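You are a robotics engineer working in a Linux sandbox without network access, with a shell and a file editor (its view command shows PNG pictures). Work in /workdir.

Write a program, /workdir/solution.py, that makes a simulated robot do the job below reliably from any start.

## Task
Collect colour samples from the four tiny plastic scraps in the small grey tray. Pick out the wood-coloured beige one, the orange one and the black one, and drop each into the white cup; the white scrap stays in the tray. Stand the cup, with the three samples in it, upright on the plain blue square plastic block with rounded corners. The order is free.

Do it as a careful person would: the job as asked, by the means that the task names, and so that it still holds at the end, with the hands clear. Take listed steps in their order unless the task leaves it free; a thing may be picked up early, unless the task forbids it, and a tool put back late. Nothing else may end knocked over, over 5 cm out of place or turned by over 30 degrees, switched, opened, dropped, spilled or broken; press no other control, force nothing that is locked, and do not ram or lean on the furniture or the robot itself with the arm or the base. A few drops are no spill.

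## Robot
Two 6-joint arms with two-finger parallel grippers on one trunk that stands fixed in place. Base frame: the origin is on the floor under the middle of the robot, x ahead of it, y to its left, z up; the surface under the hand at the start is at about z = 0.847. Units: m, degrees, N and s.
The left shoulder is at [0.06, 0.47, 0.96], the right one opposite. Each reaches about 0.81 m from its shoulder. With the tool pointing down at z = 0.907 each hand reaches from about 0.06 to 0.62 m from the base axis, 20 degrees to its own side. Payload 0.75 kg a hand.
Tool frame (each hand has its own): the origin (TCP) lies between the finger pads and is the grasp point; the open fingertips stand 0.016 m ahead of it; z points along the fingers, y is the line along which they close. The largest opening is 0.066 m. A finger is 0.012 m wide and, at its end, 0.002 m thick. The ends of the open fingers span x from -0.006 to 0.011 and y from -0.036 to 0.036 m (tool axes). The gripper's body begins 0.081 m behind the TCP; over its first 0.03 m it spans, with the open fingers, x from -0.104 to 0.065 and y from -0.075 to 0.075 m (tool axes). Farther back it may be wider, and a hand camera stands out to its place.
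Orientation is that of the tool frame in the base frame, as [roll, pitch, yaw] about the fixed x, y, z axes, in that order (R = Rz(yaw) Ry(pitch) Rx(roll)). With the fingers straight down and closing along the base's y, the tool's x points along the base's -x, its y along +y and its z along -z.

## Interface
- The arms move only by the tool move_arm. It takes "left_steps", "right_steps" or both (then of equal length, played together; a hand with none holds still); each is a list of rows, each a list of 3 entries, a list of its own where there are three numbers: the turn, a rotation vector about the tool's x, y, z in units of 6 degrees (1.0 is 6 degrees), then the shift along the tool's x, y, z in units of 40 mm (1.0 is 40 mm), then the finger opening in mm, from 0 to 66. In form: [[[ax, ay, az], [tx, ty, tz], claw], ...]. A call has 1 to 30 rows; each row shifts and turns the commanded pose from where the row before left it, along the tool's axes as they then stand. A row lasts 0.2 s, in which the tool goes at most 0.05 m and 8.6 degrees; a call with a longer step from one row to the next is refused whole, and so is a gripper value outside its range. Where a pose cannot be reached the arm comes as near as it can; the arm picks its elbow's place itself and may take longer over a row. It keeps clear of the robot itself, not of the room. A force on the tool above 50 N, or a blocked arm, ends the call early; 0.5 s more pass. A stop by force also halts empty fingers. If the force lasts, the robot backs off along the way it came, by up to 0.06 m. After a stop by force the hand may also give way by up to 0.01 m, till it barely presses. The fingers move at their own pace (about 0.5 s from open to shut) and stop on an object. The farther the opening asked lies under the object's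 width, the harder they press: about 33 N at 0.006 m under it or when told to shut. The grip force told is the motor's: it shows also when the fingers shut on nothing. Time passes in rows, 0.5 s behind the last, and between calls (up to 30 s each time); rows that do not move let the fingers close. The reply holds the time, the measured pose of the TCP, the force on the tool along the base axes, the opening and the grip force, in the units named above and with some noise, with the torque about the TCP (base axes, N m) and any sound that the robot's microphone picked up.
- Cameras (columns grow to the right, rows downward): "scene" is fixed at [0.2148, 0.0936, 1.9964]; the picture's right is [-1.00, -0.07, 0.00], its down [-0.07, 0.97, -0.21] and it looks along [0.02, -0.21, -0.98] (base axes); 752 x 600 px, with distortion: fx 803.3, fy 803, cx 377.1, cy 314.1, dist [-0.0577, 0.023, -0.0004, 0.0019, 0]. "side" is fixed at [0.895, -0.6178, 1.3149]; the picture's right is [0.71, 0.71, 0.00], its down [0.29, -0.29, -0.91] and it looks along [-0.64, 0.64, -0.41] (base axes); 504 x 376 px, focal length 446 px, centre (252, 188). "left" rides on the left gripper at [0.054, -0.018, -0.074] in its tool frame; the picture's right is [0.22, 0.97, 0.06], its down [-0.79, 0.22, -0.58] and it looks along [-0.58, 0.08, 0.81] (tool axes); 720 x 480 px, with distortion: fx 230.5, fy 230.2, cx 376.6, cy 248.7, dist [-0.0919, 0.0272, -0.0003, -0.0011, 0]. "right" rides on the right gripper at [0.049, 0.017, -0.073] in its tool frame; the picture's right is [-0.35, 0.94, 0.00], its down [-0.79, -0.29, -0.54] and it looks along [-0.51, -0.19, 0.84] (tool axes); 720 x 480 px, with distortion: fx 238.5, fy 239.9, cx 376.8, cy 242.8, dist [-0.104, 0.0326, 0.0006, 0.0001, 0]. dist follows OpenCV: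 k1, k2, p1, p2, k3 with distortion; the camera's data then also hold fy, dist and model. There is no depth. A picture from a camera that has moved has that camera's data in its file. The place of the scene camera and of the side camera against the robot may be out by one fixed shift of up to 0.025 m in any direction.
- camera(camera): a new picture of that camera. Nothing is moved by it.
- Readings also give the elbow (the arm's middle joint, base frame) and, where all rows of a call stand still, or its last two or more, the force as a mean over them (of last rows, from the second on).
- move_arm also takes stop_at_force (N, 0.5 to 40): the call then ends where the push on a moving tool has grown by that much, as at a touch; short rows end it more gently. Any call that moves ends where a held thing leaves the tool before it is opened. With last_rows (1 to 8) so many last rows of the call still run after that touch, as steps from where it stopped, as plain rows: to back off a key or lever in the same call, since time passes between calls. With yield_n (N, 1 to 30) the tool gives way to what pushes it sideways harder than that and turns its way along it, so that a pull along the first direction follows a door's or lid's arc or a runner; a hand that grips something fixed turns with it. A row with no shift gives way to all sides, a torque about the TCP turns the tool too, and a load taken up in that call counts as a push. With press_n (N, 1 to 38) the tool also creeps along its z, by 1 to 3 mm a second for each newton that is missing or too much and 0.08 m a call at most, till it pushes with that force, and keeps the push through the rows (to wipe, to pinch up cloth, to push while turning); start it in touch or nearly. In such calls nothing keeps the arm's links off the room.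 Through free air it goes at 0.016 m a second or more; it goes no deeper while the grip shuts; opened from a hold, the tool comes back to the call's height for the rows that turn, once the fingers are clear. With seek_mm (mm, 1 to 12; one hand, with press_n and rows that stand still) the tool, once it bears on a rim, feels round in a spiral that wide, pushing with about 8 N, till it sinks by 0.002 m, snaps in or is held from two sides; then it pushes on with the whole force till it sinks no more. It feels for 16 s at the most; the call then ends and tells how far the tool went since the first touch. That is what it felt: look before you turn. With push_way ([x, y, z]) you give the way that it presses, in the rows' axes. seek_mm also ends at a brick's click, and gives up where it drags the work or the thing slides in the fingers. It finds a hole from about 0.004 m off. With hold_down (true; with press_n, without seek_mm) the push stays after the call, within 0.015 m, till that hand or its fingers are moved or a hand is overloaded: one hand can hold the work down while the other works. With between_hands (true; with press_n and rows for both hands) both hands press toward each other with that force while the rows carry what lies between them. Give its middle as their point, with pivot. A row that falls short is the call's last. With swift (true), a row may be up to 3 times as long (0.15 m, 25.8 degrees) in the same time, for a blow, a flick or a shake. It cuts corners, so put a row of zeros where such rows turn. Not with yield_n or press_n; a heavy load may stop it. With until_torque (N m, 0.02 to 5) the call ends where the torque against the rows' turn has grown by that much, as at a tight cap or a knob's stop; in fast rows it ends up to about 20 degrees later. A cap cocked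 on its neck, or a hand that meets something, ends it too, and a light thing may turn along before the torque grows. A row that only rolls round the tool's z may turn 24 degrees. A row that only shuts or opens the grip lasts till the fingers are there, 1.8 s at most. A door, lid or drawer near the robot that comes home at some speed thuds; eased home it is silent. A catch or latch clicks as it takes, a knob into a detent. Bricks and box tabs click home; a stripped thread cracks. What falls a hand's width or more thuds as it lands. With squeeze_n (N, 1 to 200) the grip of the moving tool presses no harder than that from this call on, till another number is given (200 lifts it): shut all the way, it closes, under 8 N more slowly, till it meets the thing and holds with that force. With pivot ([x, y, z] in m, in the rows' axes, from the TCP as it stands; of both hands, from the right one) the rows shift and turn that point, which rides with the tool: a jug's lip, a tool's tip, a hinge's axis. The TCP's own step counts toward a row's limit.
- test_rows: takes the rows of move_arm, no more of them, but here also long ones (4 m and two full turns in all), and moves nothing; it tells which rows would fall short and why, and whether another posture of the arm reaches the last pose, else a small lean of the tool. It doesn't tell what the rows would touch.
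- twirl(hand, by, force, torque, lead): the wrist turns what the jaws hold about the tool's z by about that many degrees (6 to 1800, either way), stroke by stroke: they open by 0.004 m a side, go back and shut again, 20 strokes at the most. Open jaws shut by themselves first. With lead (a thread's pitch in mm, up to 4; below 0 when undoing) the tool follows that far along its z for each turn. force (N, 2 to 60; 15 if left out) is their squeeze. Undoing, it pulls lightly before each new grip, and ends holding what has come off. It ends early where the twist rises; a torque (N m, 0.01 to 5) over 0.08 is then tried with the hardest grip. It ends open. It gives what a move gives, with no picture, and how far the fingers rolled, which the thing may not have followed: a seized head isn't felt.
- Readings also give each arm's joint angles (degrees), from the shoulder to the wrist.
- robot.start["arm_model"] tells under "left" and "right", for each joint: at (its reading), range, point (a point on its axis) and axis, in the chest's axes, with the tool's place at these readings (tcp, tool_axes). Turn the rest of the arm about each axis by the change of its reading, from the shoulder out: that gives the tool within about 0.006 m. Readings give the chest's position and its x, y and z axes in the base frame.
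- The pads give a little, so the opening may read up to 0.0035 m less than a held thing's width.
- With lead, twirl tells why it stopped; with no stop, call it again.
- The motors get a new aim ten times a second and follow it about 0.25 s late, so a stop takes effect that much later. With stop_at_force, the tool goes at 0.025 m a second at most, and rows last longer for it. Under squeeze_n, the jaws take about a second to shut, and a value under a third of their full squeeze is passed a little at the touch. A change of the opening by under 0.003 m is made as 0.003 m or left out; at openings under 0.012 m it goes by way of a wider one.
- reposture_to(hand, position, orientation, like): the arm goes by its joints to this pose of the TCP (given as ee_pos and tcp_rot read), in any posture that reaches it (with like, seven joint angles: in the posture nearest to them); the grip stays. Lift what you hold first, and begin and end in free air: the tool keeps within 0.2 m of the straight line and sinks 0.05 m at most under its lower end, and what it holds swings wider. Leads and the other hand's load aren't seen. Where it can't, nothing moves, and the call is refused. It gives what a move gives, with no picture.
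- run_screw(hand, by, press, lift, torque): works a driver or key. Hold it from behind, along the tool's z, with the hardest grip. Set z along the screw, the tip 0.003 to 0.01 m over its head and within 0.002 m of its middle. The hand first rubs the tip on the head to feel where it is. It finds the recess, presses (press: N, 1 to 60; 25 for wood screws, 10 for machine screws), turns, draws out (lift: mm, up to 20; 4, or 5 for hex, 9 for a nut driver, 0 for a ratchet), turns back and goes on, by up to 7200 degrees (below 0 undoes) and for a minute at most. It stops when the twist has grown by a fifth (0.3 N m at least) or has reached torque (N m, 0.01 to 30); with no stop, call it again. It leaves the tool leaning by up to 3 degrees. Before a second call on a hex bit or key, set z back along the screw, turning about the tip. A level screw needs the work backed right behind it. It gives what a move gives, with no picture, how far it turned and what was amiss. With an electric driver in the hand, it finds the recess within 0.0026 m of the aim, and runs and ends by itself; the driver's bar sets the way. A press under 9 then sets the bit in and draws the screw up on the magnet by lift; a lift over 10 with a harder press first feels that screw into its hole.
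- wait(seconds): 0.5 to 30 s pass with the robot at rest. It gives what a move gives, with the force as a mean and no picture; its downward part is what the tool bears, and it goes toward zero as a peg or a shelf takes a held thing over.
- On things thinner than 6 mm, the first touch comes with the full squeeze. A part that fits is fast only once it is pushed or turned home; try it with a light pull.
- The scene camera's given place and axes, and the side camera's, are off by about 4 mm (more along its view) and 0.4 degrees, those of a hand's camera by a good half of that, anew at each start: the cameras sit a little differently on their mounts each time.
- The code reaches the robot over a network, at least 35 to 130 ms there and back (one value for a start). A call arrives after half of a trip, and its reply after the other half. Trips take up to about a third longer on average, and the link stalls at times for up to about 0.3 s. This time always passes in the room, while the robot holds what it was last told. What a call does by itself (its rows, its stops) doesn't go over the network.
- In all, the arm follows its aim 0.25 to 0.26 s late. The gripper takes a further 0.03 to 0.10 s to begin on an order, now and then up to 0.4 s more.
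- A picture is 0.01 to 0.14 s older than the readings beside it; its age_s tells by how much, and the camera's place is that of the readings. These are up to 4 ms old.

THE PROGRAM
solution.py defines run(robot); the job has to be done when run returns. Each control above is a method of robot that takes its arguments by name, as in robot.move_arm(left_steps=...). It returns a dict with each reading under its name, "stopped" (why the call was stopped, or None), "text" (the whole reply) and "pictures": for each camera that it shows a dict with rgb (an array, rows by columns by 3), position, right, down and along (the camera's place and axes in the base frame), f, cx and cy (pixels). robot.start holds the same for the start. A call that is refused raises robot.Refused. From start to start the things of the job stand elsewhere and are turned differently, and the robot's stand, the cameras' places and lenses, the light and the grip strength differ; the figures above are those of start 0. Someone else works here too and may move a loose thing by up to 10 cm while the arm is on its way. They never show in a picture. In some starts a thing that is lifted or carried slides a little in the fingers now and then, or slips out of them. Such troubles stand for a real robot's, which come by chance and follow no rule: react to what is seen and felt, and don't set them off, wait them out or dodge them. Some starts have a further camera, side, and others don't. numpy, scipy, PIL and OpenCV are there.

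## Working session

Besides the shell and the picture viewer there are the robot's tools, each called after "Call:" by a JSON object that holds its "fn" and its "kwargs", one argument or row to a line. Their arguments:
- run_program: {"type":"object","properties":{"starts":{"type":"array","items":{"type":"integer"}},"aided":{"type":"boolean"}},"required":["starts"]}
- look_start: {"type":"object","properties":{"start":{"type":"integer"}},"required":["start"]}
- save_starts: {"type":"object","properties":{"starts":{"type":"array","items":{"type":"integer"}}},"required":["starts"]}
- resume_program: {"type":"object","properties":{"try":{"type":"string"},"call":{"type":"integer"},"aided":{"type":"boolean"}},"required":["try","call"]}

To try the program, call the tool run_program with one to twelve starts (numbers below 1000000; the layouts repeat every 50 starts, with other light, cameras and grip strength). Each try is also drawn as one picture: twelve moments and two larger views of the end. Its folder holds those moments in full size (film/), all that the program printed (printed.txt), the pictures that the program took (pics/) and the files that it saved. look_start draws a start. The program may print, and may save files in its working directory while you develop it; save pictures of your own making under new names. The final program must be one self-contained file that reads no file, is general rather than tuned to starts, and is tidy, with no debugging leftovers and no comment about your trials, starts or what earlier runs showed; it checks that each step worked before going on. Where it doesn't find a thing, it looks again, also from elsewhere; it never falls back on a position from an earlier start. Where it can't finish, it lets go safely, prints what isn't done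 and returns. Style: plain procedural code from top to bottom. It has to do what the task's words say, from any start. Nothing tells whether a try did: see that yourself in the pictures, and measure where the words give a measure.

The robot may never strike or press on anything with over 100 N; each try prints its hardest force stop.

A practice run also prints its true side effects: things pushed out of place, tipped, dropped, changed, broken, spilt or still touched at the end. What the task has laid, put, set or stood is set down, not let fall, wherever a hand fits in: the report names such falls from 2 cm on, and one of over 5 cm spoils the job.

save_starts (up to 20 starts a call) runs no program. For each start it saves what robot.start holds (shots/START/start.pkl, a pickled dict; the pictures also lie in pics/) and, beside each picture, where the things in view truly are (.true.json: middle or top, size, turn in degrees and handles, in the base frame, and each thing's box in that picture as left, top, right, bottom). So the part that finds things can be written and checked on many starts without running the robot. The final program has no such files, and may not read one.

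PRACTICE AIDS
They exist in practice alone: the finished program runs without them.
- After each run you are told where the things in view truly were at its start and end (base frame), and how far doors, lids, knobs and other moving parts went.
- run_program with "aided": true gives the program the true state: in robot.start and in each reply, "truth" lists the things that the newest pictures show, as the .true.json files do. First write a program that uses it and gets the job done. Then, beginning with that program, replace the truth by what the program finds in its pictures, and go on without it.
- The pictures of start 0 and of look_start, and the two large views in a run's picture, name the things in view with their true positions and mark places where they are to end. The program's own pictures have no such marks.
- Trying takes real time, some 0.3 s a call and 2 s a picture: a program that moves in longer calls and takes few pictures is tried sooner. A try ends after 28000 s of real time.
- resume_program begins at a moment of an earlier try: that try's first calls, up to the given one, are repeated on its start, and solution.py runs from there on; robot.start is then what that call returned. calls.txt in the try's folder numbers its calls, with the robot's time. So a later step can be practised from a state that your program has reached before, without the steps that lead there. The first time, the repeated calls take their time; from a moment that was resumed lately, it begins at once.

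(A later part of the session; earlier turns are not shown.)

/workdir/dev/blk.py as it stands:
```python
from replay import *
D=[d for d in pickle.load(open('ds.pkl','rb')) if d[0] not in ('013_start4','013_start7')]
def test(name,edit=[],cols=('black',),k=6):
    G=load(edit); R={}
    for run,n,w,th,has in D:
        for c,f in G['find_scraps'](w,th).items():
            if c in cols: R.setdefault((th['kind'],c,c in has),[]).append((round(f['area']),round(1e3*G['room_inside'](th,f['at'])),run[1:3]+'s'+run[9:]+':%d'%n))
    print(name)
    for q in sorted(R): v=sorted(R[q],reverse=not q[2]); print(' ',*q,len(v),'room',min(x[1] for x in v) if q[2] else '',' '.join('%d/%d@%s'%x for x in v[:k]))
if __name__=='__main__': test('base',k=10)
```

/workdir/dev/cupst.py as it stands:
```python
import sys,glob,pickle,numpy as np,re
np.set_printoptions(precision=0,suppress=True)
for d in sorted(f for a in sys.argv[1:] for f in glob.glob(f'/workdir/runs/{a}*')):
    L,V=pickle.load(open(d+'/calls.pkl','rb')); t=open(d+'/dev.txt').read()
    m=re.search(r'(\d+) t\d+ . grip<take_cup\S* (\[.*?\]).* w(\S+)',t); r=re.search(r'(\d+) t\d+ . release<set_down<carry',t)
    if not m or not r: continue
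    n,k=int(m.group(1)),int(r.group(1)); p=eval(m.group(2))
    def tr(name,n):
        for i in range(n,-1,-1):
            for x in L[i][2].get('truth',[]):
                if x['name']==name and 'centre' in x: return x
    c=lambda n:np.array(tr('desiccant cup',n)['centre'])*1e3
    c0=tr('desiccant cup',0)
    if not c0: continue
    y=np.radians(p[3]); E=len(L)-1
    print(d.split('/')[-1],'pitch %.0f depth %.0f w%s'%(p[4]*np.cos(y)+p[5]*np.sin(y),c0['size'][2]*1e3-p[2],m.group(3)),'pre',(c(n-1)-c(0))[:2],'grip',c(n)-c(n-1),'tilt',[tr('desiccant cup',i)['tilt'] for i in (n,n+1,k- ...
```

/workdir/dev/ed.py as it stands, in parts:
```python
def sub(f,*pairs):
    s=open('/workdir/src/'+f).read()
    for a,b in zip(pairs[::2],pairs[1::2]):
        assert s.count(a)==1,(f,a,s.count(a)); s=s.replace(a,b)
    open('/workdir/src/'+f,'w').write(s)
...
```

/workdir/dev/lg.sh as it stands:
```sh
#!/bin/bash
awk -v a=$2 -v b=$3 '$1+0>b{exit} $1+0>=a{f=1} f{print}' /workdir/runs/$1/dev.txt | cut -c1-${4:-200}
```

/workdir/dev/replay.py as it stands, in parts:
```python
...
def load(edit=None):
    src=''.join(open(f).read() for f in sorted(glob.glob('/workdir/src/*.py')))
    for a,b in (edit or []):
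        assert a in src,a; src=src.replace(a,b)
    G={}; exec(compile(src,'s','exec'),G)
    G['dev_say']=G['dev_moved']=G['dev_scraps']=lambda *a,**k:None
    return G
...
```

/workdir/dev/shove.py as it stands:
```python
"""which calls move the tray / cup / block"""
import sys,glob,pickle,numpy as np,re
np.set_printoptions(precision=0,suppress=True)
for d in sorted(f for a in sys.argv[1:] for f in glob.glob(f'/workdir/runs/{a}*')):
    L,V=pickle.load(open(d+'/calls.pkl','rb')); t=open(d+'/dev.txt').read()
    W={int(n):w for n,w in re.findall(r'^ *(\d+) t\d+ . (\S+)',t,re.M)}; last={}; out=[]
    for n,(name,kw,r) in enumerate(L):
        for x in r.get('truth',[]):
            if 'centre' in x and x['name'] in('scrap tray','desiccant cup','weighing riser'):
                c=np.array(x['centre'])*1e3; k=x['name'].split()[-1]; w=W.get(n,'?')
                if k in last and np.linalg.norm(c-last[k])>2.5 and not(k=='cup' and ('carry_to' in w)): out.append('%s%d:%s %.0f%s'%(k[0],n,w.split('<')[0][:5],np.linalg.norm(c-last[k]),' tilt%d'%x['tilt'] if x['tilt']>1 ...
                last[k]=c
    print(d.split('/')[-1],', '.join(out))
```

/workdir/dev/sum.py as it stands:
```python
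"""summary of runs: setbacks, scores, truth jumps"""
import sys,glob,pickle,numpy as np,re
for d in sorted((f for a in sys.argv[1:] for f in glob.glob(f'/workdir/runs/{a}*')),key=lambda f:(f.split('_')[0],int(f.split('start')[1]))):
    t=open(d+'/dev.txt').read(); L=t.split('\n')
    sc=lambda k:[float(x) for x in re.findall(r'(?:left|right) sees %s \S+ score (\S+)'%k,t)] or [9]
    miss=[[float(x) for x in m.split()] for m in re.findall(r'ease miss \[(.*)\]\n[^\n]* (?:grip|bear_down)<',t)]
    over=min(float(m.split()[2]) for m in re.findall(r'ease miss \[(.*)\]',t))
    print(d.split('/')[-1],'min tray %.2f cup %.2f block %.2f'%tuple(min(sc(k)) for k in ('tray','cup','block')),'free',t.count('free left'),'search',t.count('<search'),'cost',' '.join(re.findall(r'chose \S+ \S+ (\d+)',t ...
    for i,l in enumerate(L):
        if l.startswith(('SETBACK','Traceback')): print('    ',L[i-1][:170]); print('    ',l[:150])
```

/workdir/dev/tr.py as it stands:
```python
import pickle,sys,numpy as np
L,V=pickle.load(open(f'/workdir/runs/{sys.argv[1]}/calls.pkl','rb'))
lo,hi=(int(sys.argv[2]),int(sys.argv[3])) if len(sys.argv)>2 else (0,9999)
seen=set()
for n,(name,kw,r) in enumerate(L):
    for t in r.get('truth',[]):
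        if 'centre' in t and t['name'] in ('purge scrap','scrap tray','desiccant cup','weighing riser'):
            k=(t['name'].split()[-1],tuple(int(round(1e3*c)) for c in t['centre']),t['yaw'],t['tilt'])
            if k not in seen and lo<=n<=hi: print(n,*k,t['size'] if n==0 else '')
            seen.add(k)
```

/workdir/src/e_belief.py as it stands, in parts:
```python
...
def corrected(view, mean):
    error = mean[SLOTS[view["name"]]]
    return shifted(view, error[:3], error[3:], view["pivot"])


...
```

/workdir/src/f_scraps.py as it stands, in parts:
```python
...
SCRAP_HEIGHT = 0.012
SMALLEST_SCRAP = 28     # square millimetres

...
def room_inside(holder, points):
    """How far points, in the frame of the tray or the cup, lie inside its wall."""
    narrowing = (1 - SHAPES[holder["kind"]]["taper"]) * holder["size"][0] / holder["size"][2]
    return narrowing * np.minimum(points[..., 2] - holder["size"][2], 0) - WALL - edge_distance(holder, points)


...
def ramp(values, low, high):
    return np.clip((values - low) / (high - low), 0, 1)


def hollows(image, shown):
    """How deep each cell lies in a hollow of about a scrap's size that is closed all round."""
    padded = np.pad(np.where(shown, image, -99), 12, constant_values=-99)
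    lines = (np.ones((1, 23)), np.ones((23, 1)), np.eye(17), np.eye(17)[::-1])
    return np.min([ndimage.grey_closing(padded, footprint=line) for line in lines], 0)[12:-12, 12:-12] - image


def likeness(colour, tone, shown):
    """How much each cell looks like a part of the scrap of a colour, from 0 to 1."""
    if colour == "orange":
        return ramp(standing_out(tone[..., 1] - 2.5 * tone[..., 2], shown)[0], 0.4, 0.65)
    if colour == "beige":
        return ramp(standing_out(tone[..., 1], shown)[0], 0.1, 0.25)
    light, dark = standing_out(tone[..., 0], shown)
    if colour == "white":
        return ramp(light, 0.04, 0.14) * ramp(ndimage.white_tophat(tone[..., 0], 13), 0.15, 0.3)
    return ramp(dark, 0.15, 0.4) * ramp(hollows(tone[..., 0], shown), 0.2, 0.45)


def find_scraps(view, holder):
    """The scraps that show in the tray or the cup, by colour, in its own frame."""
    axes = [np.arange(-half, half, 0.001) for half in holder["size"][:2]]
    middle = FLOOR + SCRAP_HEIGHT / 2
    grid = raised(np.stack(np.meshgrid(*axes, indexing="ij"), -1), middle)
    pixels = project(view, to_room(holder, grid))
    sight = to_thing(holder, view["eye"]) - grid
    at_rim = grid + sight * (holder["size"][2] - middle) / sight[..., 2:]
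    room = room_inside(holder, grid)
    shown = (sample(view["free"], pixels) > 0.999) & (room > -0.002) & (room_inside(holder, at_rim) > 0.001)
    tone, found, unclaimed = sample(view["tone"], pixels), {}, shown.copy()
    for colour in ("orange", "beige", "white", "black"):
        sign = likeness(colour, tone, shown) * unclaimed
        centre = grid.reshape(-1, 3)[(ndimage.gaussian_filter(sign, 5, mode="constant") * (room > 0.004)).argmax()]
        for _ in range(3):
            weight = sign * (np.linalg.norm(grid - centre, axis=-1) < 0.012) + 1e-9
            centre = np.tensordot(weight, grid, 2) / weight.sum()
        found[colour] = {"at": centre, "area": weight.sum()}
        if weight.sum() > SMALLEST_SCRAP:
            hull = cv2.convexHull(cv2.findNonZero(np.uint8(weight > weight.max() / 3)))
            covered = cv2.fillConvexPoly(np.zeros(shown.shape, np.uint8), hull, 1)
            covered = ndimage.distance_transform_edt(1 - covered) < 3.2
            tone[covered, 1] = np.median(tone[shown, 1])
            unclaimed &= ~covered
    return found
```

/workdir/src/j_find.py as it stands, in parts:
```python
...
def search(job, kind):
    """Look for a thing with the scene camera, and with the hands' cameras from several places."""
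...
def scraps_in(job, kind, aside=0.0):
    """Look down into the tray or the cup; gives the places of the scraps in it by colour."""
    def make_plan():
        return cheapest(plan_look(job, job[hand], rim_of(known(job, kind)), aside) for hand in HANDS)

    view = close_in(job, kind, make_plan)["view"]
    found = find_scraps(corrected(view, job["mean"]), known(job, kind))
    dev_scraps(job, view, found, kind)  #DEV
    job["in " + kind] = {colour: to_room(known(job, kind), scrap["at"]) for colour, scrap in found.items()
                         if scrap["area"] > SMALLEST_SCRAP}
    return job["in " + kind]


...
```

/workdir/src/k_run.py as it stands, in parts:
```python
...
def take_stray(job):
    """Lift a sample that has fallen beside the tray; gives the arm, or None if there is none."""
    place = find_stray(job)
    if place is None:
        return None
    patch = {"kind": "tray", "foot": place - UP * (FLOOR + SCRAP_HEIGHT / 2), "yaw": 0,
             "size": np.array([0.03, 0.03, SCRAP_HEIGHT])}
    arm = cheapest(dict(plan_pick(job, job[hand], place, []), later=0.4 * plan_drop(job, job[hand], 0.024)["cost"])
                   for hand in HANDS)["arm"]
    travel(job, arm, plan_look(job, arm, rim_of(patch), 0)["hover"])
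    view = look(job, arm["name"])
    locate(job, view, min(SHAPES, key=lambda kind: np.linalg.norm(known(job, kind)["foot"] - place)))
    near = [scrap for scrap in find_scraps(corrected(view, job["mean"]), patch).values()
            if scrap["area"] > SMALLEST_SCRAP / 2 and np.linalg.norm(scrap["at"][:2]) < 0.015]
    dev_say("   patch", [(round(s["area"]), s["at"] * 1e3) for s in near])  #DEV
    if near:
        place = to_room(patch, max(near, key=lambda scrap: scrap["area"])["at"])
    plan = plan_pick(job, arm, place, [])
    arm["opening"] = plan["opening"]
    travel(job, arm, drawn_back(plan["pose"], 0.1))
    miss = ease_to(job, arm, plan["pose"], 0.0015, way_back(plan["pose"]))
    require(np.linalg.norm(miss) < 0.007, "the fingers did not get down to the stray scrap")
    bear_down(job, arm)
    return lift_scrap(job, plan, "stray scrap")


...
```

```bash
cd /workdir/dev && python3 - <<'E'
from ed import *
sub('f_scraps.py','''SMALLEST_SCRAP = 28     # square millimetres''','''LEAST_AREA = {"orange": 28, "beige": 18, "white": 28, "black": 30}      # square millimetres''',
'''def hollows(image, shown):
    """How deep each cell lies in a hollow of about a scrap's size that is closed all round."""''',
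'''def hollows(image, shown, outlets):
    """How deep each cell lies in a hollow of a scrap's size that is open along at most so many lines."""''',
'''    return np.min([ndimage.grey_closing(padded, footprint=line) for line in lines], 0)[12:-12, 12:-12] - image
''','''    brims = np.sort([ndimage.grey_closing(padded, footprint=line) for line in lines], 0)
    return brims[outlets, 12:-12, 12:-12] - image
''','def likeness(colour, tone, shown):','def likeness(colour, tone, shown, kind):','hollows(tone[..., 0], shown)','hollows(tone[..., 0], shown, int(kind == "tray"))',
'''    """The scraps that show in the tray or the cup, by colour, in its own frame."""''','''    """For each colour, the likeliest place in the tray or the cup, in its own frame, and the area seen."""''',
'''    for colour in ("orange", "beige", "white", "black"):
        sign = likeness(colour, tone, shown) * unclaimed''','''    for colour, least in LEAST_AREA.items():
        sign = likeness(colour, tone, shown, holder["kind"]) * unclaimed''',
'''        found[colour] = {"at": centre, "area": weight.sum()}
        if weight.sum() > SMALLEST_SCRAP:''','''        no_shadow = ramp(room_inside(holder, centre), 0.003, 0.007) if colour == "black" else 1
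        found[colour] = {"at": centre, "area": weight.sum() * no_shadow}
        if weight.sum() > least:''')
sub('j_find.py','scrap["area"] > SMALLEST_SCRAP}','scrap["area"] > LEAST_AREA[colour]}')
sub('k_run.py','''    near = [scrap for scrap in find_scraps(corrected(view, job["mean"]), patch).values()
            if scrap["area"] > SMALLEST_SCRAP / 2 and''','''    near = [scrap for colour, scrap in find_scraps(corrected(view, job["mean"]), patch).items()
            if scrap["area"] > LEAST_AREA[colour] / 2 and''')
E
python3 -c "
from blk import *
test('all',cols=('black','beige','orange','white'),k=3)"; cd ..; python3 dev/build.py
```

```text
all
  cup beige False 25 room  1/0@17s5:67 0/30@17s5:36 0/30@17s1:36
  cup beige True 111 room 7 33/18@17s5:130 37/14@17s24:98 38/13@17s24:65
  cup black False 37 room  25/7@13s18:25 24/6@13s9:24 21/5@17s19:38
  cup black True 99 room 6 43/8@13s9:90 44/10@12s2:85 49/6@15s35:108
  cup orange False 42 room  7/17@13s9:24 6/16@13s9:43 2/13@13s27:24
  cup orange True 94 room 7 69/21@17s16:97 100/11@17s23:130 105/8@15s17:102
  cup white False 136 room  23/26@18s74:84 19/11@18s74:112 17/23@13s27:64
  tray beige False 80 room  6/22@13s9:45 6/19@13s10:28 5/23@13s9:26
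  tray beige True 67 room 8 0/41@14s4:105 0/41@14s4:107 0/41@14s4:109
  tray black False 73 room  6/13@15s14:33 4/27@14s4:107 4/6@13s9:45
  tray black True 74 room 7 58/7@13s22:29 69/21@15s35:7 71/10@17s11:76
  tray orange False 60 room  6/24@17s6:35 3/13@16s13:70 2/21@15s7:33
  tray orange True 87 room 8 0/38@13s14:213 0/38@13s14:234 0/38@13s14:255
  tray white True 147 room 11 0/39@13s14:68 59/20@14s4:135 62/11@13s18:66
1355 lines
unused: ['time']
```

Call:
{"fn": "run_program", "kwargs": {
  "starts": [25,26,30,33,34,36,37,38,39,54,68,81],
  "aided": true
}}

```text
start 25: the program ran to its end; ended at 161 s after 113 calls; force stops 0; side effects: none; picture: runs/019_start25/film.png
truly, at the start (base frame, m): purge scrap middle [0.334, 0.182, 0.865], turned -61.0 degrees; desiccant cup middle [0.474, -0.027, 0.891], turned -62.0 degrees; purge scrap middle [0.357, 0.157, 0.865], turned 58.0 degrees; purge scrap middle [0.33, 0.133, 0.865], turned -19.0 degrees; weighing riser top [0.427, -0.256, 0.883], turned -45.0 degrees; scrap tray middle [0.342, 0.13, 0.876], turned -86.0 degrees; purge scrap middle [0.355, 0.089, 0.865], turned -86.0 degrees; weighing riser middle [0.427, -0.256, 0.87], turned -41.0 degrees; printed gear middle [0.513, 0.18, 0.863], turned -98.0 degrees; printed bracket middle [0.552, 0.054, 0.876], turned -61.0 degrees; nail brush middle [0.577, -0.271, 0.873], turned -76.0 degrees; printed gear middle [0.63, 0.172, 0.863], turned -80.0 degrees; sponge middle [0.62, -0.073, 0.872]
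truly, at the end (base frame, m): purge scrap middle [0.439, -0.26, 0.895], turned -156.0 degrees; desiccant cup middle [0.427, -0.252, 0.92], turned -77.0 degrees; purge scrap middle [0.421, -0.251, 0.894], turned -95.0 degrees; purge scrap middle [0.428, -0.237, 0.895], turned 64.0 degrees; weighing riser top [0.427, -0.256, 0.883], turned -45.0 degrees; scrap tray middle [0.331, 0.138, 0.876], turned -85.0 degrees; purge scrap middle [0.346, 0.097, 0.865], turned -85.0 degrees; weighing riser middle [0.427, -0.256, 0.87], turned -41.0 degrees
Done.

start 26: the program ran to its end; ended at 182 s after 110 calls; force stops 0; side effects: none; picture: runs/019_start26/film.png
truly, at the start (base frame, m): purge scrap middle [0.502, 0.149, 0.854], turned -87.0 degrees; desiccant cup middle [0.496, -0.064, 0.882], turned -156.0 degrees; purge scrap middle [0.464, 0.161, 0.854], turned 9.0 degrees; purge scrap middle [0.481, 0.122, 0.854], turned 18.0 degrees; weighing riser top [0.354, -0.176, 0.871], turned 64.0 degrees; weighing riser middle [0.354, -0.176, 0.858], turned 68.0 degrees; purge scrap middle [0.497, 0.094, 0.854], turned -82.0 degrees; scrap tray middle [0.481, 0.135, 0.867], turned -82.0 degrees; printed bracket middle [0.607, 0.092, 0.865], turned -74.0 degrees
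truly, at the end (base frame, m): purge scrap middle [0.355, -0.18, 0.882], turned 178.0 degrees; desiccant cup middle [0.354, -0.18, 0.91], turned -155.0 degrees; purge scrap middle [0.356, -0.198, 0.884], turned -85.0 degrees; weighing riser top [0.354, -0.176, 0.871], turned 64.0 degrees; weighing riser middle [0.354, -0.176, 0.858], turned 68.0 degrees
Done.

start 30: the program ran to its end; ended at 169 s after 110 calls; force stops 0; side effects: none; picture: runs/019_start30/film.png
truly, at the start (base frame, m): purge scrap middle [0.329, 0.008, 0.864], turned 42.0 degrees; desiccant cup middle [0.47, -0.077, 0.891], turned -102.0 degrees; purge scrap middle [0.376, 0.026, 0.864], turned -53.0 degrees; purge scrap middle [0.326, 0.051, 0.864], turned -140.0 degrees; weighing riser top [0.317, -0.39, 0.884], turned -119.0 degrees; scrap tray middle [0.351, 0.015, 0.876], turned -97.0 degrees; purge scrap middle [0.356, -0.028, 0.864], turned -97.0 degrees; weighing riser middle [0.317, -0.39, 0.869], turned -115.0 degrees; sanding block middle [0.513, -0.374, 0.869], turned -15.0 degrees; printed bracket middle [0.564, 0.042, 0.874], turned -8.0 degrees; printed gear middle [0.498, 0.254, 0.862], turned -56.0 degrees; nail brush middle [0.603, -0.228, 0.871], turned 178.0 degrees; sponge middle [0.61, -0.09, 0.87]; printed gear middle [0.593, 0.232, 0.862], turned -23.0 degrees
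truly, at the end (base frame, m): purge scrap middle [0.333, -0.378, 0.895], turned 60.0 degrees; desiccant cup middle [0.316, -0.385, 0.921], turned -124.0 degrees; purge scrap middle [0.298, -0.381, 0.896], turned -102.0 degrees; purge scrap middle [0.315, -0.374, 0.896], turned -161.0 degrees; weighing riser top [0.317, -0.39, 0.884], turned -119.0 degrees; weighing riser middle [0.317, -0.39, 0.869], turned -115.0 degrees; purge scrap middle [0.357, -0.021, 0.864], turned -97.0 degrees; scrap tray middle [0.353, 0.025, 0.876], turned -97.0 degrees
Done.

start 33: the program ran to its end; ended at 141 s after 112 calls; force stops 0; side effects: none; picture: runs/019_start33/film.png
truly, at the start (base frame, m): purge scrap middle [0.394, 0.257, 0.864], turned -41.0 degrees; desiccant cup middle [0.422, 0.024, 0.894], turned -73.0 degrees; purge scrap middle [0.385, 0.182, 0.864], turned 55.0 degrees; purge scrap middle [0.412, 0.205, 0.864], turned 71.0 degrees; weighing riser top [0.34, -0.193, 0.883], turned 115.0 degrees; scrap tray middle [0.389, 0.201, 0.877], turned -96.0 degrees; purge scrap middle [0.393, 0.153, 0.864], turned -96.0 degrees; printed gear middle [0.544, 0.291, 0.862], turned 140.0 degrees; printed clip middle [0.512, -0.44, 0.862], turned 126.0 degrees; printed gear middle [0.579, 0.166, 0.862], turned 134.0 degrees; weighing riser middle [0.34, -0.193, 0.869], turned 119.0 degrees; printer nine screen middle [0.681, 0.287, 1.311], turned to -0.0 degrees (shut -12.0, open 25.0); job card middle [0.567, -0.604, 0.864], turned -86.0 degrees; sanding block middle [0.583, -0.364, 0.869], turned -75.0 degrees; pad of job cards middle [0.571, -0.601, 0.859], turned -88.0 degrees; printed bracket middle [0.641, 0.056, 0.875], turned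 -34.0 degrees
truly, at the end (base frame, m): purge scrap middle [0.349, -0.197, 0.895], turned -32.0 degrees; desiccant cup middle [0.334, -0.193, 0.923], turned -74.0 degrees; purge scrap middle [0.344, -0.21, 0.894], turned 12.0 degrees; purge scrap middle [0.325, -0.179, 0.895], turned 77.0 degrees; weighing riser top [0.34, -0.193, 0.883], turned 115.0 degrees; weighing riser middle [0.34, -0.193, 0.869], turned 119.0 degrees; scrap tray middle [0.391, 0.201, 0.877], turned -97.0 degrees; purge scrap middle [0.394, 0.153, 0.864], turned -97.0 degrees
truly, parts that move: printer nine screen turns from -12 (shut) to 25 (open) degrees: -0 at the start, -0 to -0 on the way, -0 at the end
Done.

start 34: the program ran to its end; ended at 149 s after 118 calls; force stops 0; side effects: none; picture: runs/019_start34/film.png
truly, at the start (base frame, m): purge scrap middle [0.342, 0.364, 0.865], turned 5.0 degrees; desiccant cup middle [0.315, 0.141, 0.891], turned 89.0 degrees; purge scrap middle [0.361, 0.314, 0.865], turned -163.0 degrees; purge scrap middle [0.332, 0.312, 0.865], turned 92.0 degrees; weighing riser top [0.311, -0.136, 0.884], turned 134.0 degrees; scrap tray middle [0.355, 0.318, 0.877], turned -72.0 degrees; purge scrap middle [0.378, 0.282, 0.865], turned -72.0 degrees; printed clip middle [0.568, -0.48, 0.864], turned 96.0 degrees; printed gear middle [0.587, 0.212, 0.864], turned -77.0 degrees; sanding block middle [0.563, -0.315, 0.87], turned -56.0 degrees; job card middle [0.571, -0.612, 0.866], turned -84.0 degrees; pad of job cards middle [0.574, -0.609, 0.86], turned -86.0 degrees; printed gear middle [0.57, 0.137, 0.864], turned 112.0 degrees; weighing riser middle [0.311, -0.136, 0.87], turned 138.0 degrees
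truly, at the end (base frame, m): purge scrap middle [0.32, -0.119, 0.896], turned -121.0 degrees; desiccant cup middle [0.315, -0.134, 0.921], turned 95.0 degrees; purge scrap middle [0.313, -0.15, 0.895], turned 59.0 degrees; purge scrap middle [0.302, -0.14, 0.896], turned 131.0 degrees; weighing riser top [0.311, -0.137, 0.884], turned 134.0 degrees; weighing riser middle [0.311, -0.137, 0.87], turned 138.0 degrees; scrap tray middle [0.36, 0.324, 0.877], turned -72.0 degrees; purge scrap middle [0.381, 0.285, 0.865], turned -72.0 degrees
Done.

start 36: the program ran to its end; ended at 150 s after 111 calls; force stops 0; side effects: none; picture: runs/019_start36/film.png
truly, at the start (base frame, m): purge scrap middle [0.41, 0.182, 0.852], turned -82.0 degrees; desiccant cup middle [0.493, 0.067, 0.88], turned -128.0 degrees; purge scrap middle [0.459, 0.175, 0.852], turned -132.0 degrees; purge scrap middle [0.425, 0.221, 0.852], turned -101.0 degrees; weighing riser top [0.457, -0.175, 0.87], turned 13.0 degrees; scrap tray middle [0.44, 0.187, 0.864], turned -113.0 degrees; purge scrap middle [0.431, 0.141, 0.852], turned -113.0 degrees; weighing riser middle [0.457, -0.175, 0.857], turned 17.0 degrees; printed gear middle [0.631, 0.249, 0.851], turned -123.0 degrees; printed gear middle [0.63, 0.151, 0.851], turned 127.0 degrees; sponge middle [0.616, -0.045, 0.859]; printer nine screen middle [0.728, 0.244, 1.3], turned to -0.0 degrees (shut -12.0, open 25.0); nail brush middle [0.625, -0.191, 0.86], turned -180.0 degrees; printed bracket middle [0.669, 0.048, 0.861], turned -41.0 degrees
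truly, at the end (base frame, m): purge scrap middle [0.441, -0.179, 0.882], turned -56.0 degrees; desiccant cup middle [0.449, -0.185, 0.908], turned -151.0 degrees; purge scrap middle [0.458, -0.201, 0.882], turned -160.0 degrees; purge scrap middle [0.431, -0.189, 0.881], turned -76.0 degrees; weighing riser top [0.454, -0.171, 0.87], turned 13.0 degrees; scrap tray middle [0.437, 0.189, 0.864], turned -113.0 degrees; purge scrap middle [0.428, 0.142, 0.852], turned -113.0 degrees; weighing riser middle [0.454, -0.171, 0.857], turned 17.0 degrees
truly, parts that move: printer nine screen turns from -12 (shut) to 25 (open) degrees: -0 at the start, -0 to -0 on the way, -0 at the end; printer nine bed slides from -220 (shut) to 24 (open) mm: -120 at the start, -120 to -120 on the way, -120 at the end
Done.

start 37: the program ran to its end; ended at 186 s after 119 calls; force stops 0; side effects: none; picture: runs/019_start37/film.png
truly, at the start (base frame, m): purge scrap middle [0.476, 0.124, 0.85], turned 93.0 degrees; desiccant cup middle [0.534, -0.037, 0.878], turned 77.0 degrees; purge scrap middle [0.433, 0.157, 0.85], turned 124.0 degrees; purge scrap middle [0.45, 0.102, 0.85], turned -167.0 degrees; weighing riser top [0.489, -0.178, 0.869], turned 68.0 degrees; scrap tray middle [0.453, 0.116, 0.861], turned -98.0 degrees; purge scrap middle [0.456, 0.067, 0.85], turned -98.0 degrees; weighing riser middle [0.489, -0.178, 0.855], turned 72.0 degrees; printed gear middle [0.567, 0.076, 0.849], turned -56.0 degrees; printed bracket middle [0.627, -0.059, 0.862], turned -2.0 degrees
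truly, at the end (base frame, m): purge scrap middle [0.465, -0.18, 0.881], turned 170.0 degrees; desiccant cup middle [0.484, -0.178, 0.907], turned 66.0 degrees; purge scrap middle [0.489, -0.183, 0.881], turned 77.0 degrees; purge scrap middle [0.474, -0.162, 0.881], turned -59.0 degrees; weighing riser top [0.49, -0.178, 0.869], turned 68.0 degrees; scrap tray middle [0.455, 0.137, 0.861], turned -98.0 degrees
truly, parts that move: printer nine screen turns from -12 (shut) to 25 (open) degrees: -0 at the start, -0 to -0 on the way, -0 at the end; printer nine bed slides from -220 (shut) to 24 (open) mm: -120 at the start, -120 to -120 on the way, -120 at the end
Done.

start 38: the program ran to its end; ended at 144 s after 111 calls; force stops 0; side effects: none; picture: runs/019_start38/film.png
truly, at the start (base frame, m): purge scrap middle [0.392, 0.186, 0.853], turned 21.0 degrees; desiccant cup middle [0.495, 0.054, 0.879], turned -8.0 degrees; purge scrap middle [0.425, 0.223, 0.853], turned 31.0 degrees; purge scrap middle [0.4, 0.241, 0.853], turned -48.0 degrees; weighing riser top [0.454, -0.232, 0.874], turned -132.0 degrees; scrap tray middle [0.423, 0.206, 0.866], turned -88.0 degrees; purge scrap middle [0.435, 0.164, 0.853], turned -88.0 degrees; weighing riser middle [0.454, -0.232, 0.859], turned -128.0 degrees; printed bracket middle [0.533, -0.111, 0.864], turned -26.0 degrees; printed gear middle [0.593, 0.027, 0.852], turned -104.0 degrees; sponge middle [0.597, -0.245, 0.86]
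truly, at the end (base frame, m): purge scrap middle [0.443, -0.237, 0.885], turned 56.0 degrees; desiccant cup middle [0.435, -0.239, 0.91], turned -25.0 degrees; purge scrap middle [0.418, -0.243, 0.884], turned -9.0 degrees; purge scrap middle [0.431, -0.256, 0.884], turned -124.0 degrees; weighing riser top [0.454, -0.232, 0.874], turned -132.0 degrees; scrap tray middle [0.422, 0.221, 0.866], turned -88.0 degrees; purge scrap middle [0.432, 0.173, 0.853], turned -89.0 degrees; weighing riser middle [0.454, -0.232, 0.859], turned -128.0 degrees
truly, parts that move: printer nine bed slides from -220 (shut) to 24 (open) mm: -120 at the start, -120 to -120 on the way, -120 at the end
Done.

start 39: the program ran to its end; ended at 154 s after 113 calls; force stops 0; side effects: none; picture: runs/019_start39/film.png
truly, at the start (base frame, m): purge scrap middle [0.366, 0.009, 0.858], turned 10.0 degrees; desiccant cup middle [0.438, -0.13, 0.884], turned -113.0 degrees; purge scrap middle [0.392, 0.074, 0.858], turned 102.0 degrees; purge scrap middle [0.401, 0.032, 0.858], turned 36.0 degrees; weighing riser top [0.333, -0.451, 0.88], turned -118.0 degrees; scrap tray middle [0.382, 0.029, 0.869], turned -96.0 degrees; purge scrap middle [0.387, -0.021, 0.858], turned -96.0 degrees; weighing riser middle [0.333, -0.451, 0.864], turned -114.0 degrees; printed bracket middle [0.577, -0.064, 0.867], turned -37.0 degrees; sponge middle [0.602, -0.286, 0.864]; printed gear middle [0.632, 0.117, 0.856], turned -54.0 degrees; printed gear middle [0.641, -0.031, 0.856], turned 91.0 degrees
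truly, at the end (base frame, m): purge scrap middle [0.348, -0.451, 0.891], turned 123.0 degrees; desiccant cup middle [0.333, -0.448, 0.916], turned -154.0 degrees; purge scrap middle [0.331, -0.455, 0.89], turned -61.0 degrees; purge scrap middle [0.336, -0.435, 0.891], turned 107.0 degrees; weighing riser top [0.333, -0.45, 0.88], turned -118.0 degrees; weighing riser middle [0.333, -0.45, 0.864], turned -114.0 degrees; scrap tray middle [0.381, 0.034, 0.869], turned -95.0 degrees; purge scrap middle [0.388, -0.016, 0.858], turned -95.0 degrees
truly, parts that move: printer nine screen turns from -12 (shut) to 25 (open) degrees: -0 at the start, -0 to -0 on the way, -0 at the end
Done.

start 54: the program ran to its end; ended at 178 s after 117 calls; force stops 0; side effects: none; picture: runs/019_start54/film.png
truly, at the start (base frame, m): purge scrap middle [0.34, 0.117, 0.864], turned -14.0 degrees; desiccant cup middle [0.362, -0.226, 0.892], turned 88.0 degrees; purge scrap middle [0.352, 0.084, 0.864], turned 23.0 degrees; purge scrap middle [0.375, 0.069, 0.864], turned 169.0 degrees; weighing riser top [0.489, -0.394, 0.885], turned 5.0 degrees; purge scrap middle [0.357, 0.024, 0.864], turned -104.0 degrees; weighing riser middle [0.489, -0.394, 0.87], turned 9.0 degrees; scrap tray middle [0.358, 0.068, 0.878], turned -104.0 degrees; sanding block middle [0.613, -0.304, 0.869], turned -27.0 degrees
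truly, at the end (base frame, m): purge scrap middle [0.481, -0.409, 0.896], turned -129.0 degrees; desiccant cup middle [0.486, -0.394, 0.925], turned 61.0 degrees; purge scrap middle [0.496, -0.403, 0.898], turned 146.0 degrees; purge scrap middle [0.504, -0.389, 0.898], turned 42.0 degrees; weighing riser top [0.489, -0.394, 0.885], turned 5.0 degrees; scrap tray middle [0.359, 0.074, 0.878], turned -103.0 degrees; purge scrap middle [0.359, 0.029, 0.864], turned -103.0 degrees
truly, parts that move: dryer heat dial turns from -50 (shut) to 50 (open) degrees: -50 at the start, -50 to -50 on the way, -50 at the end
Done.

start 68: the program ran to its end; ended at 170 s after 137 calls; force stops 0; side effects: none; picture: runs/019_start68/film.png
truly, at the start (base frame, m): purge scrap middle [0.365, -0.018, 0.86], turned -162.0 degrees; desiccant cup middle [0.421, -0.266, 0.886], turned -37.0 degrees; purge scrap middle [0.361, 0.05, 0.86], turned -149.0 degrees; purge scrap middle [0.393, -0.016, 0.86], turned -57.0 degrees; weighing riser top [0.291, -0.476, 0.88], turned -162.0 degrees; weighing riser middle [0.291, -0.476, 0.865], turned -158.0 degrees; printed clip middle [0.497, -0.52, 0.858], turned 69.0 degrees; filament spool middle [0.531, 0.777, 0.993], turned -38.0 degrees; sanding block middle [0.607, -0.444, 0.865], turned -22.0 degrees; nail brush middle [0.618, -0.23, 0.867], turned -157.0 degrees; job card middle [0.532, -0.688, 0.86], turned -88.0 degrees; printed gear middle [0.599, 0.201, 0.858], turned -53.0 degrees; pad of job cards middle [0.535, -0.685, 0.855], turned -90.0 degrees; sponge middle [0.568, -0.134, 0.866]; purge scrap middle [0.375, -0.063, 0.86], turned -104.0 degrees
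truly, at the end (base frame, m): purge scrap middle [0.314, -0.479, 0.89], turned -113.0 degrees; desiccant cup middle [0.297, -0.478, 0.917], turned -71.0 degrees; purge scrap middle [0.298, -0.491, 0.89], turned 114.0 degrees; purge scrap middle [0.285, -0.476, 0.892], turned 58.0 degrees; weighing riser top [0.292, -0.475, 0.88], turned -162.0 degrees; weighing riser middle [0.292, -0.475, 0.865], turned -158.0 degrees; purge scrap middle [0.379, -0.05, 0.86], turned -102.0 degrees; scrap tray middle [0.381, 0.005, 0.873], turned -100.0 degrees
truly, parts that move: dryer heat dial turns from -50 (shut) to 50 (open) degrees: -50 at the start, -50 to -50 on the way, -50 at the end
Done.

start 81: the program ran to its end; ended at 167 s after 119 calls; force stops 0; side effects: none; picture: runs/019_start81/film.png
truly, at the start (base frame, m): purge scrap middle [0.443, 0.171, 0.851], turned -33.0 degrees; desiccant cup middle [0.561, -0.021, 0.88], turned 132.0 degrees; purge scrap middle [0.408, 0.181, 0.851], turned 91.0 degrees; purge scrap middle [0.433, 0.137, 0.851], turned -29.0 degrees; weighing riser top [0.499, -0.264, 0.871], turned 73.0 degrees; scrap tray middle [0.435, 0.139, 0.862], turned -89.0 degrees; purge scrap middle [0.446, 0.097, 0.851], turned -89.0 degrees; printed gear middle [0.574, 0.174, 0.849], turned -74.0 degrees; weighing riser middle [0.499, -0.264, 0.856], turned 77.0 degrees; printed bracket middle [0.651, 0.048, 0.861], turned -3.0 degrees
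truly, at the end (base frame, m): purge scrap middle [0.491, -0.286, 0.883], turned 74.0 degrees; desiccant cup middle [0.495, -0.269, 0.91], turned 111.0 degrees; purge scrap middle [0.497, -0.272, 0.883], turned 163.0 degrees; purge scrap middle [0.514, -0.265, 0.882], turned 178.0 degrees; weighing riser top [0.5, -0.263, 0.871], turned 73.0 degrees; scrap tray middle [0.441, 0.142, 0.862], turned -90.0 degrees
truly, parts that move: printer nine bed slides from -220 (shut) to 24 (open) mm: -120 at the start, -120 to -120 on the way, -120 at the end; dryer heat dial turns from -50 (shut) to 50 (open) degrees: -50 at the start, -50 to -50 on the way, -50 at the end
Done.
```

```bash
cd /workdir && python3 dev/sum.py 019; python3 dev/cupst.py 019; python3 dev/shove.py 019; dev/lg.sh 019_start38 94 161 150 | grep -v "^  look\|^  drop\|^  plan r\|ease miss" | sed 's/<[a-z_]*<[a-z_]* / /'; python3 dev/tr.py 019_start38 90 200| grep -v scrap
```

```text
019_start25 min tray 0.57 cup 0.61 block 0.85 free 0 search 0 cost 0 0 1 grips 15.6 15.1 14.6 8.2 miss 0/1 1/1 1/1 1/0 over -2.1
019_start26 min tray 0.47 cup 0.64 block 0.84 free 0 search 0 cost 0 0 0 grips 15.3 16.0 16.0 3.7 miss 1/-2 1/0 3/1 1/2 over -6.5
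019_start30 min tray 0.59 cup 0.58 block 0.78 free 0 search 0 cost 0 1 3 grips 16.8 16.0 17.6 8.0 miss 1/1 1/1 0/0 1/3 over -6.0
019_start33 min tray 0.68 cup 0.79 block 0.84 free 0 search 0 cost 0 0 1 grips 14.3 14.0 14.3 3.8 miss 0/-0 1/1 1/-1 1/1 over -1.0
019_start34 min tray 0.64 cup 0.63 block 0.83 free 0 search 0 cost 0 0 0 grips 14.0 14.4 14.4 3.2 miss 1/1 1/1 0/1 1/1 over -1.1
019_start36 min tray 0.73 cup 0.73 block 0.78 free 0 search 0 cost 0 0 0 grips 13.9 13.9 13.9 4.8 miss 2/1 0/0 1/0 0/3 over -0.7
019_start37 min tray 0.38 cup 0.62 block 0.77 free 0 search 0 cost 0 0 0 grips 14.3 13.6 14.3 4.4 miss 1/2 0/0 0/-0 1/-3 over -6.3
019_start38 min tray 0.65 cup 0.70 block 0.81 free 0 search 0 cost 0 1 0 grips 13.2 13.2 14.5 4.6 miss 0/-0 0/0 1/0 1/1 over -0.6
019_start39 min tray 0.49 cup 0.63 block 0.85 free 0 search 0 cost 0 1 1 grips 14.7 14.4 15.0 2.2 miss 1/0 2/0 2/1 1/0 over 0.1
019_start54 min tray 0.55 cup 0.44 block 0.86 free 0 search 0 cost 3 0 14 grips 14.9 14.9 17.5 3.0 miss 1/-1 1/-0 1/-2 0/2 over -1.7
019_start68 min tray 0.73 cup 0.59 block 0.82 free 1 search 0 cost 0 0 40 9 grips 14.3 14.3 16.3 3.2 miss 1/0 1/0 1/-0 1/1 1/1 over -4.6
019_start81 min tray 0.56 cup 0.60 block 0.78 free 0 search 0 cost 0 0 17 grips 15.4 15.8 18.3 4.6 miss 1/-0 0/-1 0/0 2/0 over -7.9
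019_start25 pitch 17 depth 24 w8.2 pre [0. 0.] grip [-1.  0.  0.] tilt [0, 3, 0] release [0. 0. 0.] leave [0. 0.] off [0. 4.]
019_start26 pitch 8 depth 20 w3.7 pre [0. 0.] grip [ 0. -3.  0.] tilt [0, 2, 1] release [-1.  0.  0.] leave [0. 0.] off [ 0. -4.]
019_start30 pitch 2 depth 23 w8.0 pre [0. 0.] grip [0. 0. 0.] tilt [0, 0, 0] release [0. 0. 0.] leave [0. 0.] off [-1.  5.]
019_start33 pitch 17 depth 22 w3.8 pre [0. 0.] grip [-3.  3.  0.] tilt [0, 2, 1] release [-2. -2.  1.] leave [-3. -2.] off [-6.  0.]
019_start34 pitch 30 depth 22 w3.2 pre [0. 0.] grip [ 3. -3.  3.] tilt [6, 5, 7] release [ 0.  8. -3.] leave [0. 0.] off [4. 3.]
019_start36 pitch 36 depth 22 w4.8 pre [0. 0.] grip [ 0. -3.  0.] tilt [0, 5, 6] release [-7. -8. -3.] leave [-2. -2.] off [ -5. -14.]
019_start37 pitch 27 depth 27 w4.4 pre [0. 0.] grip [-2. -1.  1.] tilt [2, 1, 1] release [-1. -1.  1.] leave [-3. -1.] off [-6.  0.]
019_start38 pitch 33 depth 26 w4.6 pre [0. 0.] grip [-2. -3.  2.] tilt [5, 5, 8] release [-10.   0.   1.] leave [-9. -7.] off [-19.  -7.]
019_start39 pitch -1 depth 24 w2.2 pre [0. 0.] grip [2. 0. 0.] tilt [0, 2, 1] release [-1.  0.  0.] leave [0. 0.] off [0. 2.]
019_start54 pitch -0 depth 23 w3.0 pre [0. 0.] grip [-1. -2.  1.] tilt [0, 2, 1] release [-1.  1.  0.] leave [0. 0.] off [-3.  0.]
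019_start68 pitch -0 depth 23 w3.2 pre [0. 0.] grip [1. 0. 1.] tilt [1, 3, 3] release [-1.  2. -1.] leave [0. 0.] off [ 5. -3.]
019_start81 pitch 31 depth 23 w4.6 pre [0. 0.] grip [ 0. -2.  1.] tilt [2, 3, 4] release [-3. -2.  0.] leave [-3. -2.] off [-5. -6.]
019_start25 t46:grip 5, t47:go_th 3, t76:grip 6, t77:go_th 3
019_start26 t20:grip 6, t45:grip 4, c99:grip 3
019_start30 t44:grip 8, t74:grip 4
019_start33 c95:grip 4, c110:go_th 4
019_start34 t19:grip 4, t46:grip 3, t47:go_th 4, t72:grip 6, c99:grip 5 tilt6
019_start36 t20:grip 6, t46:grip 8, t47:go_th 3, c97:grip 3, c109:go_th 3
019_start37 t25:grip 4, t50:grip 9, t76:grip 7, c117:go_th 4
019_start38 t20:grip 8, t21:go_th 4, t44:grip 5, c94:grip 4 tilt5, c107:go_th 12
019_start39 t20:grip 6, t46:grip 6, t72:grip 6
019_start54 t77:grip 3
019_start68 t21:grip 5, t48:grip 9, t76:free_ 3, t77:free_ 6, t79:free_ 4, t95:grip 4
019_start81 t45:grip 6, t74:grip 3, c117:go_th 4
 94 t121 r grip [463, 64, 44, 75, 14, 30] lag [ 0.4 -0.2  3.9] F [-15, -17, 0] w4.6 g15 
  carry right [74.5 32.7  0.3 55.1] 22.9
 95 t126 r go_through [431, -212, 114, 55, 22, 24] lag [ 1.5  1.9 -5.1] F [12, 8, 2] w4.6 g15 
 96   right sees block 0/1 score 0.81 m1.00 v0.35 c0 [ 452.  -237.4  846.7] -38 [52.2 52.2 28.3] err [-0.3 -4.9 -0.4  0.4  0.5 -0.5]
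 97 t127 r ease_to [429, -216, 101, 55, 24, 24] lag [ 1.  -0.1 -1.4] F [10, 3, 2] w4.6 g15 
 98 t128 r ease_to [430, -213, 99, 56, 24, 24] lag [1.4 0.8 7. ] F [3, 1, 6] w4.6 g15 
 99 t129 r ease_to [429, -212, 89, 56, 23, 24] lag [1.1 2.2 7.1] F [0, -1, 4] w4.6 g14 
100 t130 r ease_to [430, -214, 85, 55, 23, 24] lag [1.2 2.2 7.6] F [2, 0, 7] w4.6 g15 
101 t131 r ease_to [430, -215, 75, 55, 24, 23] lag [1.6 0.7 7.3] F [2, 2, 6] w4.6 g15 
102 t132 r ease_to [431, -213, 74, 56, 24, 24] lag [ 2.9  1.8 10.3] F [4, 1, 8] w4.6 g15 
103 t132 r ease_to [431, -212, 74, 56, 24, 24] lag [ 4.1  3.5 13.8] F [2, 1, 11] w4.6 g15 
104 t133 r ease_to [431, -212, 74, 55, 24, 25] lag [ 5.6  5.4 17.3] F [6, 5, 17] w4.6 g15 
105 t134 r ease_to [430, -212, 73, 55, 24, 25] lag [ 6.2  7.5 18.4] F [7, 5, 14] w4.6 g14 
106 t135 r release [422, -219, 63, 55, 22, 23] lag [-2.3  0.6 -3.6] F [-3, -1, -5] w20.5 g0 
107 t138 r go_through [481, -216, 141, 30, -9, 4] lag [-1.7  0.9  3.7] F [-10, -5, -2] w20.5 g0 
108   right sees cup 1/3 score 0.70 m0.73 v0.88 c10 [ 439.6 -241.4  875.3] 0 [35.5 35.5 69.4] err [ 3.4 -1.1 -1.7 -0.7 -0.4 -0.4]
109 t140 r go_through [461, -212, 127, 43, -14, 2] lag [  2.5   0.9 -11.1] F [22, 11, 4] w20.5 g0 
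110   right sees cup 0/1 score 0.75 m0.75 v1.00 c0 [ 439.6 -241.3  875.3] 0 [35.5 35.5 69.4] err [ 3.4 -1.3 -2.  -0.9 -0.3 -0.5]
110   scraps ora a109 (-17.1 -6.8) bei a118 (8.7 0.6) whi a14 (8.3 -11.9) bla a65 (-5.9 -20.1)
111 t144 r go_through [82, -220, 218, 85, 0, -1] lag [ 2.3  0.5 -5. ] F [2, 6, -3] w20.5 g0 
94 cup (493, 51, 881) -13.0 5 
95 cup (453, -232, 952) -33.0 5 
97 cup (451, -236, 939) -33.0 6 
98 cup (452, -233, 937) -33.0 7 
99 cup (452, -232, 928) -33.0 6 
100 cup (452, -234, 923) -33.0 6 
101 cup (452, -236, 914) -33.0 6 
102 cup (454, -233, 913) -32.0 7 
103 cup (454, -232, 913) -32.0 7 
104 cup (454, -232, 913) -32.0 8 
106 cup (444, -232, 914) -24.0 10 
107 cup (435, -239, 910) -25.0 0 
```

```bash
cd /workdir && cat > dev/drag.py <<'E'
import sys,glob,pickle,numpy as np,re
for d in sorted(f for a in sys.argv[1:] for f in glob.glob(f'/workdir/runs/{a}*')):
    L,V=pickle.load(open(d+'/calls.pkl','rb')); t=open(d+'/dev.txt').read(); out=[]
    def tr(n):
        for i in range(n,-1,-1):
            for x in L[i][2].get('truth',[]):
                if x['name']=='scrap tray' and 'centre' in x: return np.array(x['centre'])*1e3
    for m in list(re.finditer(r'(\d+) t\d+ . grip<lift\S* (\[.*?\]) lag \[(.*?)\]',t))[:3]:
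        n=int(m.group(1)); p=eval(m.group(2)); y=np.radians(p[3]); q=re.search(r' %d t\d+ . (\w+)\S* (\[.*?\]) lag \[(.*?)\]'%(n-1),' '+t.replace('\n','\n '))
        out.append('%s z%d>%d lag%+.0f roll%2.0f DRAG %.0f'%(q.group(1)[0],eval(q.group(2))[2],p[2],float(q.group(3).split()[2]),abs(-p[4]*np.sin(y)+p[5]*np.cos(y)),np.linalg.norm(tr(n)-tr(n-1))))
    print(d.split('_')[-1],' | '.join(out))
E
python3 dev/drag.py 015 019
```

```text
start13 e z5>5 lag-5 roll 0 DRAG 0 | e z6>2 lag-16 roll 1 DRAG 0 | e z8>8 lag-18 roll13 DRAG 0
start14 e z5>3 lag+7 roll 0 DRAG 7 | e z7>4 lag+6 roll 6 DRAG 2 | e z9>6 lag-11 roll 8 DRAG 0
start17 e z5>3 lag+6 roll 0 DRAG 0 | e z6>5 lag+6 roll 0 DRAG 0 | e z8>8 lag-9 roll 7 DRAG 0
start28 e z4>3 lag+7 roll 0 DRAG 0 | e z5>4 lag+7 roll 0 DRAG 0 | e z9>5 lag-13 roll 9 DRAG 1
start29 e z5>4 lag+6 roll 1 DRAG 0 | e z6>4 lag+7 roll 4 DRAG 1 | e z9>8 lag-14 roll17 DRAG 0
start31 e z5>2 lag+7 roll 0 DRAG 4 | e z8>7 lag+15 roll 2 DRAG 7 | e z10>8 lag+7 roll17 DRAG 4
start32 e z4>3 lag+6 roll 0 DRAG 0 | e z4>2 lag+6 roll 2 DRAG 0 | e z10>6 lag+6 roll15 DRAG 0
start35 e z6>3 lag+8 roll 1 DRAG 0 | e z7>7 lag+2 roll 5 DRAG 0 | e z12>10 lag+9 roll17 DRAG 3
start7 e z5>4 lag+3 roll 2 DRAG 0 | e z6>5 lag+7 roll 1 DRAG 0 | e z8>6 lag+8 roll 7 DRAG 0
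start8 e z5>3 lag+6 roll 0 DRAG 3 | e z3>3 lag+3 roll 0 DRAG 6 | e z8>6 lag+4 roll15 DRAG 0
start25 e z5>5 lag+7 roll 0 DRAG 2 | e z5>5 lag+7 roll 2 DRAG 5 | e z6>6 lag+15 roll 1 DRAG 6
start26 e z1>1 lag-3 roll 0 DRAG 6 | e z4>4 lag-22 roll 1 DRAG 4 | e z4>3 lag-2 roll 1 DRAG 0
start30 e z4>3 lag-14 roll 0 DRAG 2 | e z5>5 lag+7 roll 2 DRAG 8 | b z5>4 lag+4 roll 7 DRAG 4
start33 e z3>2 lag+5 roll 1 DRAG 0 | e z5>4 lag+5 roll 0 DRAG 0 | e z3>2 lag+3 roll 2 DRAG 2
start34 e z4>3 lag+5 roll 0 DRAG 4 | e z4>4 lag+6 roll 1 DRAG 3 | e z5>4 lag+5 roll 0 DRAG 6
start36 e z4>4 lag+8 roll 1 DRAG 6 | e z4>3 lag+8 roll 0 DRAG 8 | e z4>3 lag+8 roll 2 DRAG 2
start37 e z5>5 lag+17 roll 0 DRAG 4 | e z4>3 lag+7 roll 0 DRAG 9 | e z4>3 lag+6 roll 1 DRAG 7
start38 e z3>2 lag+6 roll 0 DRAG 8 | e z4>4 lag+6 roll 0 DRAG 5 | e z4>3 lag+6 roll 3 DRAG 0
start39 e z4>3 lag+5 roll 2 DRAG 6 | e z4>4 lag+4 roll 0 DRAG 6 | e z6>5 lag+0 roll 1 DRAG 6
start54 e z4>4 lag+2 roll 7 DRAG 2 | e z3>0 lag+3 roll 1 DRAG 0 | b z4>2 lag+4 roll16 DRAG 3
start68 e z3>3 lag-2 roll 1 DRAG 5 | e z4>4 lag+4 roll 0 DRAG 9 | b z8>6 lag+9 roll13 DRAG 4
start81 e z3>2 lag+6 roll 0 DRAG 0 | e z3>3 lag+6 roll 2 DRAG 6 | b z6>6 lag+4 roll18 DRAG 3
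```

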